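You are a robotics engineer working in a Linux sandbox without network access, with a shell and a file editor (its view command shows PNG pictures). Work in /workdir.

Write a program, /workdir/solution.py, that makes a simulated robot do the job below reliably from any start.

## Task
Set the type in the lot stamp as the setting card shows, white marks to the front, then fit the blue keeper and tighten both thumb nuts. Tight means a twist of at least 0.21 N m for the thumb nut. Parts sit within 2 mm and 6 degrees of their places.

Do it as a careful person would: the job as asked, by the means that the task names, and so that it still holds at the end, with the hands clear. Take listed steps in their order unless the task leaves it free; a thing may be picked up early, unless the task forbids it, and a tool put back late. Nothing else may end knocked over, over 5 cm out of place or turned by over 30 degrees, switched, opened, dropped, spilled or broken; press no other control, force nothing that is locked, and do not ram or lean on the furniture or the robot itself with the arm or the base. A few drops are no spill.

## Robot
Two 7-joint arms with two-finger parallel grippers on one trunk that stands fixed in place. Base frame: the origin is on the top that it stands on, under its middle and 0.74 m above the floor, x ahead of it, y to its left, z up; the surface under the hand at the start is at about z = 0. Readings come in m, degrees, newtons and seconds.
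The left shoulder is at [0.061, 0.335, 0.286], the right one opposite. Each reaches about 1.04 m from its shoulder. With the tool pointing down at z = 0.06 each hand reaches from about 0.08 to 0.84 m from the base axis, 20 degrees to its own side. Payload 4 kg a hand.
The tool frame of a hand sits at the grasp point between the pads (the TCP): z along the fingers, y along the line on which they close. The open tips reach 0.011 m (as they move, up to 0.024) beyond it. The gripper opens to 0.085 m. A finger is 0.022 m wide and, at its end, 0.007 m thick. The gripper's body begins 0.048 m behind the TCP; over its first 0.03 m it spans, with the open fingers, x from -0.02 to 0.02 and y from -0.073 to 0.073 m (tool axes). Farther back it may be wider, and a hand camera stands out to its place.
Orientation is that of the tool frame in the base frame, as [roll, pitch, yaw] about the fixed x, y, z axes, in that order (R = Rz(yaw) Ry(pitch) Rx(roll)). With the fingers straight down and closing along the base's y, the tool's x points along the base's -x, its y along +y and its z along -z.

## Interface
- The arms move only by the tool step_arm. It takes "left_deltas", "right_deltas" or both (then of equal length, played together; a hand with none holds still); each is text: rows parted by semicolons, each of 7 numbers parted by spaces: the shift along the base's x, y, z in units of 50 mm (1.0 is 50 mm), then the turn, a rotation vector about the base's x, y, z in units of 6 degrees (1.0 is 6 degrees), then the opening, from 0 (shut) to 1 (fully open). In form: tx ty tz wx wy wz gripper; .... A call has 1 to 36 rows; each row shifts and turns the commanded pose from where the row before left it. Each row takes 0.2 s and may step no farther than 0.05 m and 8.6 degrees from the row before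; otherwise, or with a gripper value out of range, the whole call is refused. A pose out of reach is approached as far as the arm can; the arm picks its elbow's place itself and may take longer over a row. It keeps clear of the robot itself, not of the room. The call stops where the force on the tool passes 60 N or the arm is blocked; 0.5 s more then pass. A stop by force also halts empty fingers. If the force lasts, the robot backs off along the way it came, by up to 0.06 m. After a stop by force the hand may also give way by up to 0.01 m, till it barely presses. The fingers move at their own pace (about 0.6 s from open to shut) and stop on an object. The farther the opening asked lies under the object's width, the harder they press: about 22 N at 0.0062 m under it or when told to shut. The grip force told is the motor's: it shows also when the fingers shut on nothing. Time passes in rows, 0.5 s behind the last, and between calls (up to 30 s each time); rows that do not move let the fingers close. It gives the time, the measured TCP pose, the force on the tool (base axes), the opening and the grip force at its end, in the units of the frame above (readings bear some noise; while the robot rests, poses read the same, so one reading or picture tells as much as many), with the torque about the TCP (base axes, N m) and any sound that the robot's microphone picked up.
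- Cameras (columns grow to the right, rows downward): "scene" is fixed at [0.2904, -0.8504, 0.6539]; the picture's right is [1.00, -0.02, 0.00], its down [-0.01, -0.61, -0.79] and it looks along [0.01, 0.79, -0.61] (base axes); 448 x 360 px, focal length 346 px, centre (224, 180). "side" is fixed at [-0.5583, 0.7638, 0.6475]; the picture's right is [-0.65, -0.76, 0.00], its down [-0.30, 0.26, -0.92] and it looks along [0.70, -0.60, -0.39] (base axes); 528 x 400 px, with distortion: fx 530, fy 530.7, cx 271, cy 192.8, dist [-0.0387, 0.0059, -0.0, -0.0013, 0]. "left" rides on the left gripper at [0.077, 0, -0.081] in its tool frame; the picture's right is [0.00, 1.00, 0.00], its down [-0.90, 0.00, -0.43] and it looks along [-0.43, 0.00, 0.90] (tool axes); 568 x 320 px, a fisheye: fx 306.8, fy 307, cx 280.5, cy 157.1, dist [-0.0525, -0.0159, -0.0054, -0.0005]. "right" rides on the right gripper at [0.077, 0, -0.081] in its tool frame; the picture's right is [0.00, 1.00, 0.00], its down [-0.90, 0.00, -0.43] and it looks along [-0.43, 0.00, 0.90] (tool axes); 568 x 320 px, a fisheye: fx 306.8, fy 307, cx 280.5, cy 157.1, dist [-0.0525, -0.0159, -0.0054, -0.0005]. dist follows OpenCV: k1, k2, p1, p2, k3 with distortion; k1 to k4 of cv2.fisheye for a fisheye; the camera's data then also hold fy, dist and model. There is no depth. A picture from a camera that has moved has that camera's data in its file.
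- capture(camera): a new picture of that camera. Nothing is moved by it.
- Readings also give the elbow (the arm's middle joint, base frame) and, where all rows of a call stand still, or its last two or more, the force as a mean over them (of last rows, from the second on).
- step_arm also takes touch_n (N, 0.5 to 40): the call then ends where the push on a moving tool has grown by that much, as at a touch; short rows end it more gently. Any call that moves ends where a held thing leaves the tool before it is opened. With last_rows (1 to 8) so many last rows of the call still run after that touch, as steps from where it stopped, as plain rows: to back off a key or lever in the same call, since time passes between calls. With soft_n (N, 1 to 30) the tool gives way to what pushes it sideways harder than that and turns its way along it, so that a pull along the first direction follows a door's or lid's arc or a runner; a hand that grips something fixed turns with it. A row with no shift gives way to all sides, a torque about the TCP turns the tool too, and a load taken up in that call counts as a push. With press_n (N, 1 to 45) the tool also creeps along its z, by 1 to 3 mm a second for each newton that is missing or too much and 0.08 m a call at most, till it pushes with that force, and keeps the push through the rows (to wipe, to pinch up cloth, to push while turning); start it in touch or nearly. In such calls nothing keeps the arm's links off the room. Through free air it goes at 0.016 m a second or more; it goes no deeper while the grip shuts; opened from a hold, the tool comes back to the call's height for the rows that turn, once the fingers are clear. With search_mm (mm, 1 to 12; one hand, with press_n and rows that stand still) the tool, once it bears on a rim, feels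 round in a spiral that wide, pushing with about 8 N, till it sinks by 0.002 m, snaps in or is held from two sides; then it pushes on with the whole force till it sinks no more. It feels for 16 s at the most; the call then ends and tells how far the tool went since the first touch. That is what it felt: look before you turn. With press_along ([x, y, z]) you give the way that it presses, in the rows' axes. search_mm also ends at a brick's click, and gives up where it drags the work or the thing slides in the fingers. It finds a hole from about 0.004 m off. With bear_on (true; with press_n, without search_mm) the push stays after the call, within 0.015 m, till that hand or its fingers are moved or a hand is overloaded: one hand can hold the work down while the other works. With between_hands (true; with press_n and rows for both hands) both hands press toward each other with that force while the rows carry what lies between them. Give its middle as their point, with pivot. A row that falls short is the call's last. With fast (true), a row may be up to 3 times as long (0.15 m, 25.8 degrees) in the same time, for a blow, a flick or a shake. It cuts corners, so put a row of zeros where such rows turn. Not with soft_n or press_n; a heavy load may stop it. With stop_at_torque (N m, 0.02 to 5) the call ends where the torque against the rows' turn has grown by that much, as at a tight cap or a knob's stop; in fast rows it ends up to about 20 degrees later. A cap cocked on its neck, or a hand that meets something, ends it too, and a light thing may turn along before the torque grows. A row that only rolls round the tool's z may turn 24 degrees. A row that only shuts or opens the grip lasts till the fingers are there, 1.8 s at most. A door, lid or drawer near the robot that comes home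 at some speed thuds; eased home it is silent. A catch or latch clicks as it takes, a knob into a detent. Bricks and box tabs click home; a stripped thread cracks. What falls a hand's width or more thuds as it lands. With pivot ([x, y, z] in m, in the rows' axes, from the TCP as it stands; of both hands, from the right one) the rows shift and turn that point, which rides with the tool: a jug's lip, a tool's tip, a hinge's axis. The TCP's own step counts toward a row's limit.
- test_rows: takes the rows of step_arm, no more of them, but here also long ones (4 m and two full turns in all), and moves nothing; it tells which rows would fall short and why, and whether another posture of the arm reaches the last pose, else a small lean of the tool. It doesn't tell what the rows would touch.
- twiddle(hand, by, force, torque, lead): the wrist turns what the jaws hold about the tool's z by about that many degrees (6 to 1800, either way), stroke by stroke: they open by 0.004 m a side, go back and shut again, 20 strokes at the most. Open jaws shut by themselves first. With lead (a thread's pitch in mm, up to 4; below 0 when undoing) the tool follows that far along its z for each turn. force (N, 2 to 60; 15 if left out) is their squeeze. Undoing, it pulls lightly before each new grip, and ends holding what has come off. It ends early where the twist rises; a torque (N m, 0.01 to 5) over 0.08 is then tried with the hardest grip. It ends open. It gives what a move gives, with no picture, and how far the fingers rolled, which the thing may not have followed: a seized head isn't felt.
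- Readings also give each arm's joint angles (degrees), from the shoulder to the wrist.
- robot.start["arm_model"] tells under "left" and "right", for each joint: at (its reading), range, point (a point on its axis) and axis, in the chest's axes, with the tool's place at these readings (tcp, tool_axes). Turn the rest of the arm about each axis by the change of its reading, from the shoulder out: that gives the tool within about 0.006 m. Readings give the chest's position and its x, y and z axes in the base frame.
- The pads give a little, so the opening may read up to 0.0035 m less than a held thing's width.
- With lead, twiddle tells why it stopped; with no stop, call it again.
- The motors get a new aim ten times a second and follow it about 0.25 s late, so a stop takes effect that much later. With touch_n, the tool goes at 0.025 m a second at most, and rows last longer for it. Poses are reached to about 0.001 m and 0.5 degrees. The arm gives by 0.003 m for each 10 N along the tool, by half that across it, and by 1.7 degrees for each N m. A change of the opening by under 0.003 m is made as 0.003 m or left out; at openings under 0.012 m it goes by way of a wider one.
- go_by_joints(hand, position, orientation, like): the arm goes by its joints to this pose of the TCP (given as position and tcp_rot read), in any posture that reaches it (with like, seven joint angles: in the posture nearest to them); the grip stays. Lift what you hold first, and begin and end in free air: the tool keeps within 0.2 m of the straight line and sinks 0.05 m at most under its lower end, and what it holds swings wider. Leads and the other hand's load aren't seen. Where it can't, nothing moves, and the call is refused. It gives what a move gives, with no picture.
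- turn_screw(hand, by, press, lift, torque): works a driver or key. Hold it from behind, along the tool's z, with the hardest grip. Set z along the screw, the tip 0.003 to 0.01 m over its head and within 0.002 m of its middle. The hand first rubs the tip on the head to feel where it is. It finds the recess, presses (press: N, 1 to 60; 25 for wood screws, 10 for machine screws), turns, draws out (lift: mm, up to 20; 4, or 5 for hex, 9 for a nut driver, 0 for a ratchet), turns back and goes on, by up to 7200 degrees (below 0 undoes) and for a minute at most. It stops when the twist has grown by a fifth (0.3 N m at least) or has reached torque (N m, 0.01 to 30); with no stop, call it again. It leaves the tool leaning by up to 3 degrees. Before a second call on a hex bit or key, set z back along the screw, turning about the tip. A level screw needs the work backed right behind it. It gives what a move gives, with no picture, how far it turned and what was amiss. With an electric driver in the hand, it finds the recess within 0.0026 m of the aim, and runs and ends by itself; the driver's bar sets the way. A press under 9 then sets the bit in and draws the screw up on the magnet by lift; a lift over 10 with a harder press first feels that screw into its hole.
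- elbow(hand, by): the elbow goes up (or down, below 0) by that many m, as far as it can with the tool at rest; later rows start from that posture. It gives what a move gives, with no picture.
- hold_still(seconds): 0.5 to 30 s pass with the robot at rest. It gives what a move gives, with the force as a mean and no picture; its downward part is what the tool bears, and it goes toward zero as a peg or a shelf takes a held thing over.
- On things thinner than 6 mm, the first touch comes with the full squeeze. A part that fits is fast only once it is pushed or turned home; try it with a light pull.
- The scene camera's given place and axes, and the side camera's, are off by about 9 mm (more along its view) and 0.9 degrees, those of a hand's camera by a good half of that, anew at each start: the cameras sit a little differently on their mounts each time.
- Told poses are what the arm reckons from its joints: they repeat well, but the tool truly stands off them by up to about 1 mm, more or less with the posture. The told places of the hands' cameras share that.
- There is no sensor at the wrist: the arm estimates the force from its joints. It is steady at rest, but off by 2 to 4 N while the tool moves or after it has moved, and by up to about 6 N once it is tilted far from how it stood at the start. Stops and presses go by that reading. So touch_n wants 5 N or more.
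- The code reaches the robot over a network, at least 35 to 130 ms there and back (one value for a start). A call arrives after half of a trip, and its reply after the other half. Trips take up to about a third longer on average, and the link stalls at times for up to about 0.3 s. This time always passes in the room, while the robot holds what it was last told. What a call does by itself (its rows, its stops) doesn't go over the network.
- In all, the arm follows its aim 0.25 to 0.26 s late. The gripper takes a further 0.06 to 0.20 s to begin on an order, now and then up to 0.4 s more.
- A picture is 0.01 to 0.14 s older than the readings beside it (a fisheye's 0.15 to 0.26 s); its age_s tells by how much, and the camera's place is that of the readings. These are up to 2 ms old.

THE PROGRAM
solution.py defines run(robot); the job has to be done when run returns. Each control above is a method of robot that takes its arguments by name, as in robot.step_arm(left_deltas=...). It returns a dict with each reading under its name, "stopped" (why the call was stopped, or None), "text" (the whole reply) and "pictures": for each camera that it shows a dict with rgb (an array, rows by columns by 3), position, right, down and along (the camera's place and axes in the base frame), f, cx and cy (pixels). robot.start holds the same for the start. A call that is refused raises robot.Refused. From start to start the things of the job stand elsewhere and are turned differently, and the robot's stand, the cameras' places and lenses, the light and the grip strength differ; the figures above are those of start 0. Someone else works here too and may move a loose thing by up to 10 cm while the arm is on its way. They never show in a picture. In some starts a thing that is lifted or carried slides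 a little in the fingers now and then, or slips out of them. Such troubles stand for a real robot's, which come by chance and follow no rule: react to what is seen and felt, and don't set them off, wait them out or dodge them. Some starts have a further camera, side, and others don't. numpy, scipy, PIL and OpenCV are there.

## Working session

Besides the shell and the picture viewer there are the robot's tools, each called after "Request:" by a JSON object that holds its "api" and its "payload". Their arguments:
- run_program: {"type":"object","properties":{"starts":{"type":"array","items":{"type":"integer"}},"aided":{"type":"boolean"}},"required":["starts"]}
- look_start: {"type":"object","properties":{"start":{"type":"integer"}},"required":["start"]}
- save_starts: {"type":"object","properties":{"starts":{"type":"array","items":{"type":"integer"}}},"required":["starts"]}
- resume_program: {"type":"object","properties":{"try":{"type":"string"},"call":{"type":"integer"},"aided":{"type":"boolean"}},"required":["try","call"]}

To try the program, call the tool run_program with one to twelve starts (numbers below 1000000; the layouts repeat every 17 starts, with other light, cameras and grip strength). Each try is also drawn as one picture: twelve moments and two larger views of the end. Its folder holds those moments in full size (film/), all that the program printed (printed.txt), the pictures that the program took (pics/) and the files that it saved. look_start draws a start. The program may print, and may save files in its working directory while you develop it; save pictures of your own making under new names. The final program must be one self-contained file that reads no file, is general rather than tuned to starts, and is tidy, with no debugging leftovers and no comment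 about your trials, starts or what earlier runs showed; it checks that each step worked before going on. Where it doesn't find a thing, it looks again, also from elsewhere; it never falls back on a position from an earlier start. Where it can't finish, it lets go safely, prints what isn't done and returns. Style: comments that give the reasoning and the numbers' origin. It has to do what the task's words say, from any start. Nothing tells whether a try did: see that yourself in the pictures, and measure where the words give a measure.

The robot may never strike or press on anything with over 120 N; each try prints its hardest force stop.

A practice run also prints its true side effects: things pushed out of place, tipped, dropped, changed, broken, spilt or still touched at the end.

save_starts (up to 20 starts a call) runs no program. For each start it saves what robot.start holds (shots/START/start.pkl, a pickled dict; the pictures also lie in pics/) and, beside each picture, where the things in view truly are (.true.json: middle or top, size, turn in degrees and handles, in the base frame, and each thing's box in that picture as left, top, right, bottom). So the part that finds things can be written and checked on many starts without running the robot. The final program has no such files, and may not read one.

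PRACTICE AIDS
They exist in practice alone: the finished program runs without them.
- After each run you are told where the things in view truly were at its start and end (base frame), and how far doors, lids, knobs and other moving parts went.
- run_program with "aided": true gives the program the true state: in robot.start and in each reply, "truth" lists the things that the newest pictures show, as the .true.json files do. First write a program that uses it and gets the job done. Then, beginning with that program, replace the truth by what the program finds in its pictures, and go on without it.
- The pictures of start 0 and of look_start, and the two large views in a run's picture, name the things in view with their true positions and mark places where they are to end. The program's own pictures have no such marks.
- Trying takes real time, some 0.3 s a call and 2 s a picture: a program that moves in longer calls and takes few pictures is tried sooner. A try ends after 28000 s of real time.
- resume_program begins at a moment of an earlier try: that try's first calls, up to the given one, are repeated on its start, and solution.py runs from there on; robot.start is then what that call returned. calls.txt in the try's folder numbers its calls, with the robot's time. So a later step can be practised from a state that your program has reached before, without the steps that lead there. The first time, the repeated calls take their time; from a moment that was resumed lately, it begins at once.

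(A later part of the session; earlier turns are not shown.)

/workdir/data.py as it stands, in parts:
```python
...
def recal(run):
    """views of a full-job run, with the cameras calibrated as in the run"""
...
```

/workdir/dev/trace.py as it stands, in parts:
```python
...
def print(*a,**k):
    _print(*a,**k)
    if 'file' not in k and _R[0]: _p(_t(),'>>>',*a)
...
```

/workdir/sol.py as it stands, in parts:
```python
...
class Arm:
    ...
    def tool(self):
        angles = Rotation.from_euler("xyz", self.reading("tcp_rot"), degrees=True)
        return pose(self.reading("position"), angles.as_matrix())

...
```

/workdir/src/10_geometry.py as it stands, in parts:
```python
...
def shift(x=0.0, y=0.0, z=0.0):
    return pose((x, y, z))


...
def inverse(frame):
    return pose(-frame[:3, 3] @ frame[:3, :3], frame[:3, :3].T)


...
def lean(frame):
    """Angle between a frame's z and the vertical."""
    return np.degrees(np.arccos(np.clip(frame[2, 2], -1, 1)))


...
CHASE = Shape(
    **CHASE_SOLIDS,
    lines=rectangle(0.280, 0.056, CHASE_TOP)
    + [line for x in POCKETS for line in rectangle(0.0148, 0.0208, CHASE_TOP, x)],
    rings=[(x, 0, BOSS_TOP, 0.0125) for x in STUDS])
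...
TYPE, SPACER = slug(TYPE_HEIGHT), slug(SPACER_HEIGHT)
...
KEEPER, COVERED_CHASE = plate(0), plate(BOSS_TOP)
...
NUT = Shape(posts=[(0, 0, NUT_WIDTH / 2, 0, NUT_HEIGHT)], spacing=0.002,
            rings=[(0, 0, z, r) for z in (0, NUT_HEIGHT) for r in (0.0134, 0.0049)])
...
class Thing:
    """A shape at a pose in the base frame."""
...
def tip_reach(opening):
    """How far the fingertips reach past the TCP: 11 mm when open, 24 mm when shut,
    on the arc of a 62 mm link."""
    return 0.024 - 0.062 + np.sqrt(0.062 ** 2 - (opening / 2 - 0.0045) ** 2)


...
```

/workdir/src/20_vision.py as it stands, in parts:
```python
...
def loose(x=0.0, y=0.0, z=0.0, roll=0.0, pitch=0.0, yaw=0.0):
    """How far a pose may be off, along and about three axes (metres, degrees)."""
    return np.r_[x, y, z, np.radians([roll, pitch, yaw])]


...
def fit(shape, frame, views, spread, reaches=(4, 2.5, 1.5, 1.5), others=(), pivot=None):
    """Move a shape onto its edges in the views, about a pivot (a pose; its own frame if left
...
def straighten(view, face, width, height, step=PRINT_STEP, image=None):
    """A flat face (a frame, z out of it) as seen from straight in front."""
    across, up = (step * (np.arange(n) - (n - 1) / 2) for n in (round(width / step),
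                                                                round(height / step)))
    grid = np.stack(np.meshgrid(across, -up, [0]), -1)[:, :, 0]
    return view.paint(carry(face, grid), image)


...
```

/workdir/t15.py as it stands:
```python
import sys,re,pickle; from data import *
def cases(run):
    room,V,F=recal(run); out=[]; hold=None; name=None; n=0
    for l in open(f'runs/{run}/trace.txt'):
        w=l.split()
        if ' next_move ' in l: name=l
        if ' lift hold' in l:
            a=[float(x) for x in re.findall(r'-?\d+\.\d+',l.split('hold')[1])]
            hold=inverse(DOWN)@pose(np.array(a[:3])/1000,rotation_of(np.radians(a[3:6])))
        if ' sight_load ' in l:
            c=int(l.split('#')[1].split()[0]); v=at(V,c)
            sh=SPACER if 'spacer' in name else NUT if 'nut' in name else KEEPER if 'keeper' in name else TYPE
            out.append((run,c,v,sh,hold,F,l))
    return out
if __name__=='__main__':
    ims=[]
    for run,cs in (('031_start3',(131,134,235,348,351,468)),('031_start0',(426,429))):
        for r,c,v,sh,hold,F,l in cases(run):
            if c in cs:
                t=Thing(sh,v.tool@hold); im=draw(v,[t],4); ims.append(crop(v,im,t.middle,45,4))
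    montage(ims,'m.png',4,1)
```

View /workdir/m.png

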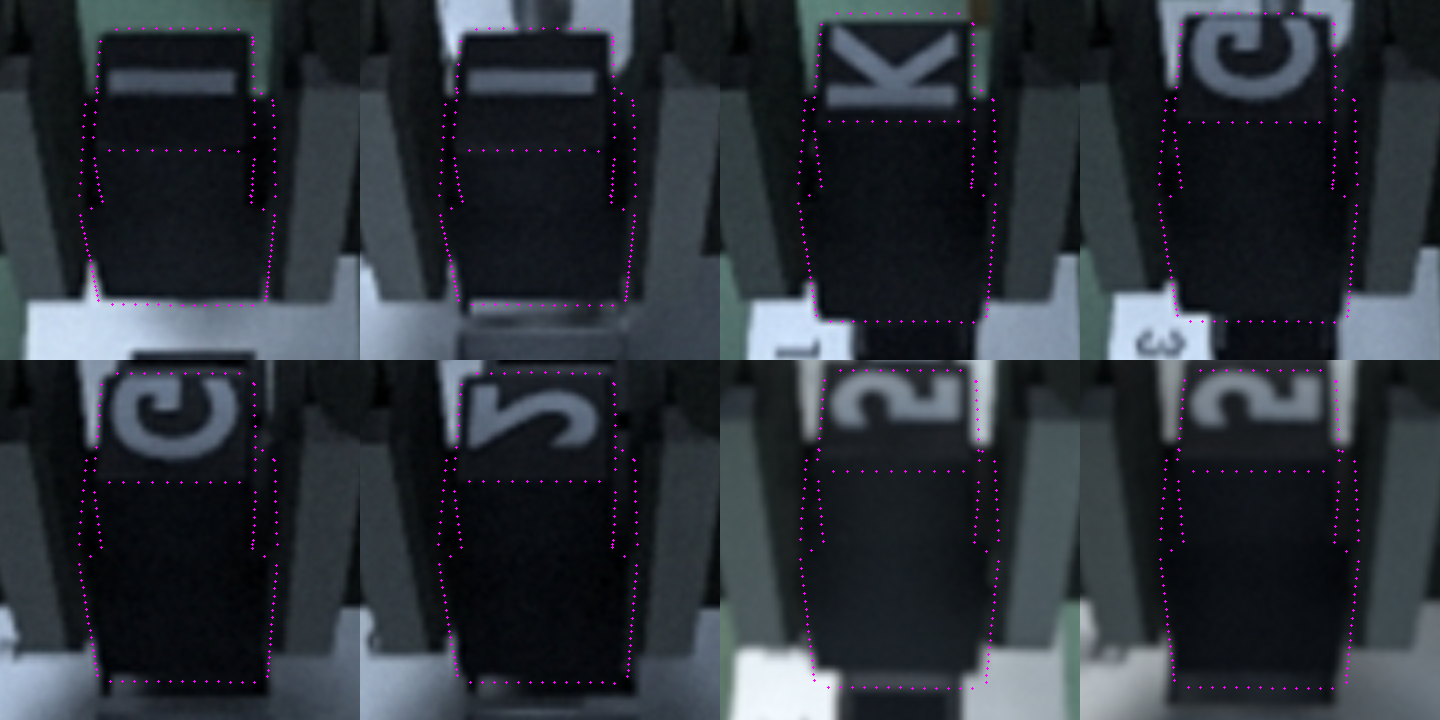

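```bash
cd /workdir && grep -c wiggle runs/0{29,30,31}*/trace.txt; grep -h -c " insert " runs/0{29,30,31}*/trace.txt | tr '\n' ' '; cat > t16.py <<'EOF'
from t15 import *
import os
if not os.path.exists('cases.pkl'):
    C=[]
    for run in ('031_start0','031_start1','031_start3','031_start11'):
        room,V,F=recal(run)
        for r,c,v,sh,hold,F,l in cases(run):
            # reference: last view before this with the jaws open round the part
            ref=[u for u in V if u.call<c and u.arm is v.arm and u.opening>v.opening+.004][-1]
            C.append((run,c,v,{SPACER:'S',NUT:'N',KEEPER:'K',TYPE:'T'}[sh],hold,F,ref))
else: pass
for run,c,v,sh,hold,F,ref in C:
    if sh!='T': continue
    exp=v.tool@hold; pads=v.tool@shift(z=tip_reach(v.opening)-.005); oth=[Thing(CHASE,F)]
    fr,s=fit(TYPE,exp,[v],loose(.001,.0005,0,0,.5,.5),(3,2,1.5),oth,pads)
    sl,m=max((fit(TYPE,shift(z=-d)@exp,[v],loose(.0001,.0005,.002,0,1,.5),(3,2,1.5),oth,pads) for d in np.arange(0,.011,.002)),key=lambda r:r[1])
    top=shift(z=.039); T=straighten(ref,ref.tool@hold@top,.012,.013,image=ref.light); P=straighten(v,exp@top,.032,.019,image=v.light)
    M=cv2.matchTemplate(P,T,cv2.TM_CCOEFF_NORMED); i,j=np.unravel_index(M.argmax(),M.shape)
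    print(run[4:],c,'plain',((inverse(exp)@fr)[:3,3]*1000).round(1),round(s,2),'slid',((inverse(exp)@sl)[:3,3]*1000).round(1),round(m,2),'sign %.2f %.2f %.2f'%((j-(M.shape[1]-1)/2)*.25,-(i-(M.shape[0]-1)/2)*.25,M.max()))
EOF
python3 t16.py
```

```text
runs/029_start5/trace.txt:0
runs/029_start6/trace.txt:16
runs/029_start7/trace.txt:0
runs/029_start8/trace.txt:3
runs/030_start1/trace.txt:9
runs/030_start10/trace.txt:0
runs/030_start11/trace.txt:5
runs/030_start16/trace.txt:0
runs/031_start0/trace.txt:3
runs/031_start1/trace.txt:2
runs/031_start11/trace.txt:1
runs/031_start3/trace.txt:1
15 21 0 15 13 0 17 3 16 6 17 11 start0 140 plain [-0.1 -0.6 -0. ] 0.86 slid [-0.5 -0.5 -1.4] 0.88 sign 0.00 -0.25 0.96
start0 143 plain [ 0.5 -0.6  0.2] 0.92 slid [-0.3 -0.5 -2.5] 0.92 sign -0.25 -0.25 0.95
start0 165 plain [-0.6 -0.1  0. ] 0.89 slid [-0.2 -0.1  0.6] 0.86 sign -0.50 1.25 0.89
start0 168 plain [-0.7 -0.2  0. ] 0.76 slid [-0.3 -0.1  0.8] 0.74 sign -0.50 1.00 0.90
start0 305 plain [ 0.4 -0.5  0. ] 0.6 slid [ 0.1 -0.4 -0.5] 0.61 sign 0.00 0.75 0.79
start0 308 plain [-0.8 -0.5 -0. ] 0.66 slid [-0.2 -0.5  1. ] 0.68 sign -0.25 0.50 0.93
start0 330 plain [ 0.2 -0.3 -0. ] 0.62 slid [ 0.3 -0.3 -0.3] 0.7 sign 0.00 0.25 0.95
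start0 333 plain [-0.1 -0.4  0. ] 0.54 slid [-0.  -0.4  0.1] 0.54 sign 0.00 0.25 0.97
start0 378 plain [-0.2 -0.5  0. ] 0.6 slid [-0.5 -0.5  0.6] 0.7 sign 0.00 0.50 0.83
start0 381 plain [-0.5 -0.2  0. ] 0.71 slid [-0.3 -0.2  0.6] 0.71 sign -0.25 0.50 0.93
start0 401 plain [ 0.6 -0.5 -0. ] 0.67 slid [ 0.4 -0.5 -0.7] 0.67 sign 0.25 -0.25 0.96
start0 404 plain [ 0.1 -0.5  0. ] 0.66 slid [-0.1 -0.5 -0.1] 0.66 sign 0.25 -0.25 0.94
start0 426 plain [ 0.4 -0.5 -0. ] 0.46 slid [ 0.  -0.5 -0.6] 0.49 sign -1.25 0.25 0.94
start0 429 plain [ 0.6 -0.4 -0. ] 0.39 slid [ 0.1 -0.3 -3.6] 0.48 sign -1.50 0.25 0.97
start0 464 plain [ 0.9 -0.6 -0. ] 0.73 slid [ 0.2 -0.5 -1.1] 0.75 sign 0.00 0.25 0.90
start0 467 plain [ 0.2 -0.4  0. ] 0.73 slid [-0.4 -0.3 -0.2] 0.77 sign 0.50 0.25 0.76
start0 487 plain [-0.8 -0.6  0. ] 0.73 slid [-0.5 -0.7  0.9] 0.74 sign 0.00 0.25 0.91
start0 490 plain [-0.5 -0.5  0. ] 0.63 slid [-0.1 -0.5  0.4] 0.62 sign 0.00 0.25 0.95
start0 535 plain [-0.  -0.5  0. ] 0.78 slid [ 0.5 -0.5 -0.1] 0.79 sign 0.25 0.25 0.96
start0 538 plain [-0.5 -0.5  0.1] 0.86 slid [-0.1 -0.5  0.4] 0.77 sign 0.50 0.25 0.92
start0 558 plain [-0.2 -0.5 -0. ] 0.58 slid [-0.  -0.6  0.2] 0.54 sign 0.00 0.50 0.96
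start0 561 plain [-0.2 -0.3 -0. ] 0.76 slid [ 0.2 -0.3  0.2] 0.76 sign 0.00 0.50 0.98
start1 200 plain [-0.4 -0.6  0.1] 0.79 slid [-0.1 -0.7  0.5] 0.77 sign -0.25 -0.75 0.98
start1 203 plain [-0.3 -0.7  0. ] 0.83 slid [-0.  -0.7  0.4] 0.81 sign -0.25 -0.75 0.96
start1 225 plain [-0.7 -0.3 -0. ] 0.32 slid [ 0.2 -0.6 -2.3] 0.75 sign 1.50 -0.25 0.97
start1 228 plain [-0.5 -0.3 -0. ] 0.47 slid [ 0.7 -0.3 -0.1] 0.76 sign 1.50 -0.25 0.95
start1 305 plain [-0.2 -0.5  0. ] 0.86 slid [-0.3 -0.5 -0. ] 0.9 sign 0.25 -0.00 0.85
start1 308 plain [ 0.  -0.7  0. ] 0.7 slid [-0.2 -0.6 -0.1] 0.85 sign 0.00 -0.25 0.98
start1 328 plain [ 0.4 -0.8 -0. ] 0.69 slid [ 0.2 -0.7 -0.6] 0.75 sign 0.00 0.25 0.86
start1 331 plain [-0.4 -0.   0. ] 0.76 slid [-0.3 -0.7  0.1] 0.96 sign 0.00 0.25 0.88
start1 392 plain [-0.6 -0.5  0. ] 0.88 slid [-0.3 -0.3  0.6] 0.77 sign 0.00 -0.25 0.92
start1 395 plain [-0.1  0.1  0. ] 0.65 slid [0.  0.1 0. ] 0.64 sign 0.00 -0.25 0.97
start3 131 plain [-0.6 -0.4 -0.1] 0.56 slid [-0.6 -0.5 -0.1] 0.76 sign 0.25 -0.00 0.95
start3 134 plain [-0.4 -0.5 -0. ] 0.63 slid [-0.8 -0.4 -0.6] 0.78 sign 0.25 0.25 0.94
start3 235 plain [ 0.9 -0.2  0. ] 0.57 slid [ 0.  -0.3 -1.1] 0.6 sign 0.00 -0.00 0.97
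start3 238 plain [-0.  -0.2  0. ] 0.69 slid [-0.1 -0.2 -0.1] 0.74 sign -0.25 0.25 0.94
start3 325 plain [-0.2 -0.3 -0. ] 0.32 slid [-0.4 -0.3 -1.9] 0.82 sign 1.75 -0.25 0.98
start3 328 plain [-1.1 -0.2 -0. ] 0.62 slid [-0.3 -0.1 -1.5] 0.69 sign 1.75 -0.25 0.91
start3 348 plain [-0.2 -0.3  0. ] 0.56 slid [-0.1 -0.3  0.1] 0.58 sign 0.25 -0.25 0.96
start3 351 plain [-0.8 -0.2  0. ] 0.49 slid [ 0.1 -0.1 -3.6] 0.54 sign 0.00 -0.25 0.98
start3 396 plain [-0.  -0.3  0. ] 0.66 slid [-0.  -0.2 -1.7] 0.81 sign 1.75 0.75 0.87
start3 399 plain [ 1.2 -0.2 -0. ] 0.57 slid [-0.1 -0.1 -1.5] 0.65 sign 1.50 1.00 0.96
start3 419 plain [-0.3 -0.  -0. ] 0.68 slid [ 0.  -0.   0.3] 0.68 sign 0.25 -0.50 0.97
start3 422 plain [-0.9 -0.2  0. ] 0.81 slid [-0.4 -0.3  1.1] 0.8 sign 0.00 -0.50 0.99
start3 442 plain [-0.6 -0.3  0. ] 0.7 slid [ 0.  -0.3  0.3] 0.53 sign 0.00 -0.00 0.98
start3 445 plain [-0.5  0.1 -0. ] 0.5 slid [-0.1 -0.2 -2.6] 0.53 sign 0.00 -0.00 0.99
start3 465 plain [-0.7 -0.2  0. ] 0.64 slid [-0.2 -0.2  0.8] 0.61 sign 0.25 -0.50 0.96
start3 468 plain [-0.6 -0.1  0. ] 0.59 slid [-0.3 -0.1  0.9] 0.71 sign 0.25 -0.50 0.98
start11 167 plain [-0.6  0.1  0.1] 0.8 slid [-0.5  0.   0.5] 0.78 sign 0.00 0.25 0.99
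start11 170 plain [ 0.3 -0.2 -0. ] 0.66 slid [ 0.1 -0.1 -0.3] 0.68 sign 0.00 0.25 0.92
start11 289 plain [-0.7  0.4 -0. ] 0.48 slid [-0.4  0.4 -2.1] 0.62 sign 1.00 -0.25 0.96
start11 322 plain [ 0.3  0.3 -0. ] 0.4 slid [-0.2  0.2 -1.4] 0.61 sign 0.00 0.50 0.94
start11 325 plain [-1.4  0.2  0. ] 0.35 slid [0.1 0.2 1.5] 0.41 sign 0.25 0.50 0.89
start11 349 plain [ 0.5 -0.5 -0. ] 0.79 slid [ 0.2 -0.5 -0.7] 0.82 sign 0.25 -0.25 0.82
start11 352 plain [-0.  -0.4  0. ] 0.86 slid [-0.1 -0.4 -0.1] 0.86 sign 0.00 -0.25 0.97
start11 374 plain [-0.  -0.5  0. ] 0.78 slid [ 0.3 -0.5 -0.8] 0.78 sign 0.00 -0.25 0.90
start11 377 plain [-0.  -0.6  0. ] 0.76 slid [-0.1 -0.6 -0.1] 0.79 sign 0.00 -0.25 0.98
start11 441 plain [ 0.  -0.1  0. ] 0.8 slid [-0.2 -0.1 -0.2] 0.84 sign 0.25 -0.00 0.80
start11 444 plain [ 0.6 -0.  -0. ] 0.65 slid [ 0.1  0.  -0.7] 0.69 sign 0.00 -0.00 0.98
start11 465 plain [-0.  -0.1 -0. ] 0.67 slid [ 0.  -0.1 -0. ] 0.71 sign 0.00 -0.00 0.95
start11 468 plain [ 0.1 -0.1 -0. ] 0.61 slid [ 0.6  0.  -3.2] 0.74 sign 0.25 -0.00 0.90
start11 489 plain [ 0.9 -0.2 -0. ] 0.56 slid [-0.3 -0.1 -2.1] 0.74 sign 1.75 -0.00 0.87
start11 492 plain [ 0.8  0.1 -0. ] 0.38 slid [-0.1  0.3 -2.2] 0.67 sign 1.75 -0.00 0.98
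start11 512 plain [-0.4 -0.1 -0. ] 0.56 slid [-0.1 -0.1 -0.5] 0.57 sign 0.50 0.25 0.94
start11 515 plain [ 0.3 -0.   0. ] 0.62 slid [ 0.3  0.1 -3.8] 0.66 sign 0.50 0.25 0.98
start11 560 plain [-0.5 -0.1  0. ] 0.67 slid [-0.4 -0.2  0.4] 0.69 sign 0.25 0.25 0.95
start11 563 plain [ 0.1  0.1 -0. ] 0.67 slid [ 0.   0.1 -0.1] 0.67 sign 0.25 0.25 0.92
start11 586 plain [-0.7 -0.5 -0. ] 0.66 slid [-0.  -0.6  1.2] 0.66 sign 0.00 -0.25 0.99
start11 589 plain [-0.4 -0.5 -0. ] 0.78 slid [ 0.1 -0.6  0.3] 0.73 sign 0.00 -0.00 0.99
```

```bash
cd /workdir && cat > t17.py <<'EOF'
from t15 import *
for run in ('031_start0','031_start1','031_start3','031_start11'):
  for r,c,v,sh,hold,F,l in cases(run):
    if sh is TYPE: continue
    exp=v.tool@hold; pads=v.tool@shift(z=tip_reach(v.opening)-.005); oth=[Thing(CHASE,F)]
    fr,s=fit(sh,exp,[v],loose(.001,.0005,0,0,.5,.5),(3,2,1.5),oth,pads)
    R=[fit(sh,shift(z=-d)@exp,[v],loose(.0001,.0005,.002,0,1,.5),(3,2,1.5),oth,pads) for d in np.arange(0,.011,.002)]
    sl,m=max(R,key=lambda r:r[1])
    print(run[4:],c,{SPACER:'S',NUT:'N',KEEPER:'K'}[sh],'plain',((inverse(exp)@fr)[:3,3]*1000).round(1),round(s,2),'slid',((inverse(exp)@sl)[:3,3]*1000).round(1),round(m,2),'lean %.1f'%lean(sl),np.round([x[1] for x in R],2))
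EOF
python3 t17.py
```

```text
start0 355 S plain [-0.9 -0.3  0. ] 0.82 slid [ 0.  -0.3  0.8] 0.74 lean 0.2 [0.74 0.49 0.47 0.18 0.16 0.12]
start0 358 S plain [-1.1 -0.3  0. ] 0.91 slid [-0.4 -0.3  1.3] 0.8 lean 1.4 [0.8  0.45 0.44 0.33 0.32 0.28]
start0 510 S plain [-1.2 -0.3  0. ] 0.76 slid [ 0.4 -0.3  0.4] 0.8 lean 1.3 [0.8  0.48 0.49 0.22 0.17 0.15]
start0 513 S plain [-1.1 -0.2  0. ] 0.91 slid [ 0.2 -0.3  0.8] 0.71 lean 0.8 [0.71 0.54 0.52 0.33 0.25 0.22]
start0 592 K plain [-0.1 -0.4  0. ] 0.86 slid [-0.1 -0.4 -0.4] 0.82 lean 0.1 [0.82 0.82 0.71 0.68 0.69 0.57]
start0 595 K plain [ 0.  -0.4 -0. ] 0.78 slid [-0.1 -0.4 -0.2] 0.78 lean 0.1 [0.78 0.77 0.77 0.49 0.41 0.43]
start0 617 N plain [-0.3 -0.4 -0. ] 0.98 slid [ 0.1 -0.4  0.4] 0.9 lean 0.3 [0.9  0.61 0.41 0.02 0.28 0.49]
start0 620 N plain [-0.3 -0.4  0. ] 0.98 slid [ 0.2 -0.4  0.4] 0.95 lean 0.7 [0.95 0.66 0.24 0.07 0.22 0.53]
start0 671 N plain [-0.4 -0.3 -0. ] 0.81 slid [ 0.1 -0.4  0.6] 0.81 lean 0.4 [0.81 0.54 0.41 0.02 0.4  0.45]
start0 674 N plain [-0.4 -0.3 -0. ] 0.83 slid [ 0.1 -0.3  0.4] 0.81 lean 0.6 [0.81 0.54 0.4  0.05 0.21 0.47]
start1 369 S plain [ 0.   0.6 -0. ] 0.94 slid [0.  0.6 0.1] 0.94 lean 0.4 [0.94 0.94 0.28 0.25 0.24 0.21]
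start1 372 S plain [0.1 0.1 0. ] 0.83 slid [ 0.1  0.5 -0. ] 0.96 lean 0.6 [0.85 0.96 0.33 0.28 0.25 0.36]
start3 373 S plain [ 1.7 -0.1 -0.2] 0.54 slid [-0.5 -0.1 -3.2] 0.87 lean 0.3 [0.87 0.8  0.82 0.32 0.33 0.17]
start3 376 S plain [ 1.1 -0.1 -0.2] 0.7 slid [-0.5 -0.  -2.5] 0.78 lean 0.8 [0.62 0.78 0.72 0.41 0.43 0.37]
start3 489 S plain [-0.2 -0.1  0. ] 0.87 slid [-0.3 -0.1  0. ] 0.89 lean 0.9 [0.89 0.89 0.43 0.34 0.29 0.32]
start3 492 S plain [-0.2 -0.1  0. ] 0.79 slid [-0.3 -0.1 -0. ] 0.79 lean 0.3 [0.79 0.79 0.35 0.37 0.3  0.2 ]
start11 418 S plain [-0.3  0.2  0. ] 0.87 slid [-0.   0.2  0.3] 0.89 lean 0.2 [0.89 0.89 0.16 0.19 0.19 0.15]
start11 421 S plain [-0.6  0.3  0. ] 0.91 slid [-0.4  0.2  0.7] 0.91 lean 1.1 [0.91 0.78 0.4  0.37 0.36 0.3 ]
start11 537 S plain [ 0.4  0.  -0. ] 0.85 slid [-0.5  0.  -0.6] 0.96 lean 0.8 [0.96 0.96 0.45 0.46 0.47 0.23]
start11 540 S plain [ 0.4  0.2 -0. ] 0.82 slid [-0.2 -0.  -0.4] 0.94 lean 0.3 [0.92 0.94 0.42 0.44 0.43 0.33]
start11 618 K plain [-1.  -0.4  0.2] 0.74 slid [ 0.3 -0.4  0.4] 0.71 lean 0.3 [0.7  0.71 0.7  0.64 0.54 0.41]
start11 621 K plain [-1.1 -0.4  0.2] 0.77 slid [ 0.1 -0.4  0.7] 0.79 lean 0.3 [0.79 0.77 0.7  0.57 0.49 0.43]
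start11 684 N plain [0.1 0.1 0. ] 0.98 slid [ 0.1  0.2 -0.2] 0.98 lean 0.1 [0.98 0.98 0.65 0.09 0.07 0.43]
start11 687 N plain [0.2 0.2 0. ] 0.95 slid [ 0.1  0.2 -0.2] 1.0 lean 0.5 [1.   1.   0.65 0.07 0.02 0.41]
start11 745 N plain [ 0.6  0.1 -0. ] 0.98 slid [ 0.1  0.1 -0.7] 1.0 lean 0.1 [1.   1.   1.   0.21 0.02 0.47]
start11 748 N plain [ 0.6  0.1 -0. ] 1.0 slid [ 0.1  0.1 -0.7] 1.0 lean 0.0 [1.   1.   0.98 0.21 0.02 0.46]
```

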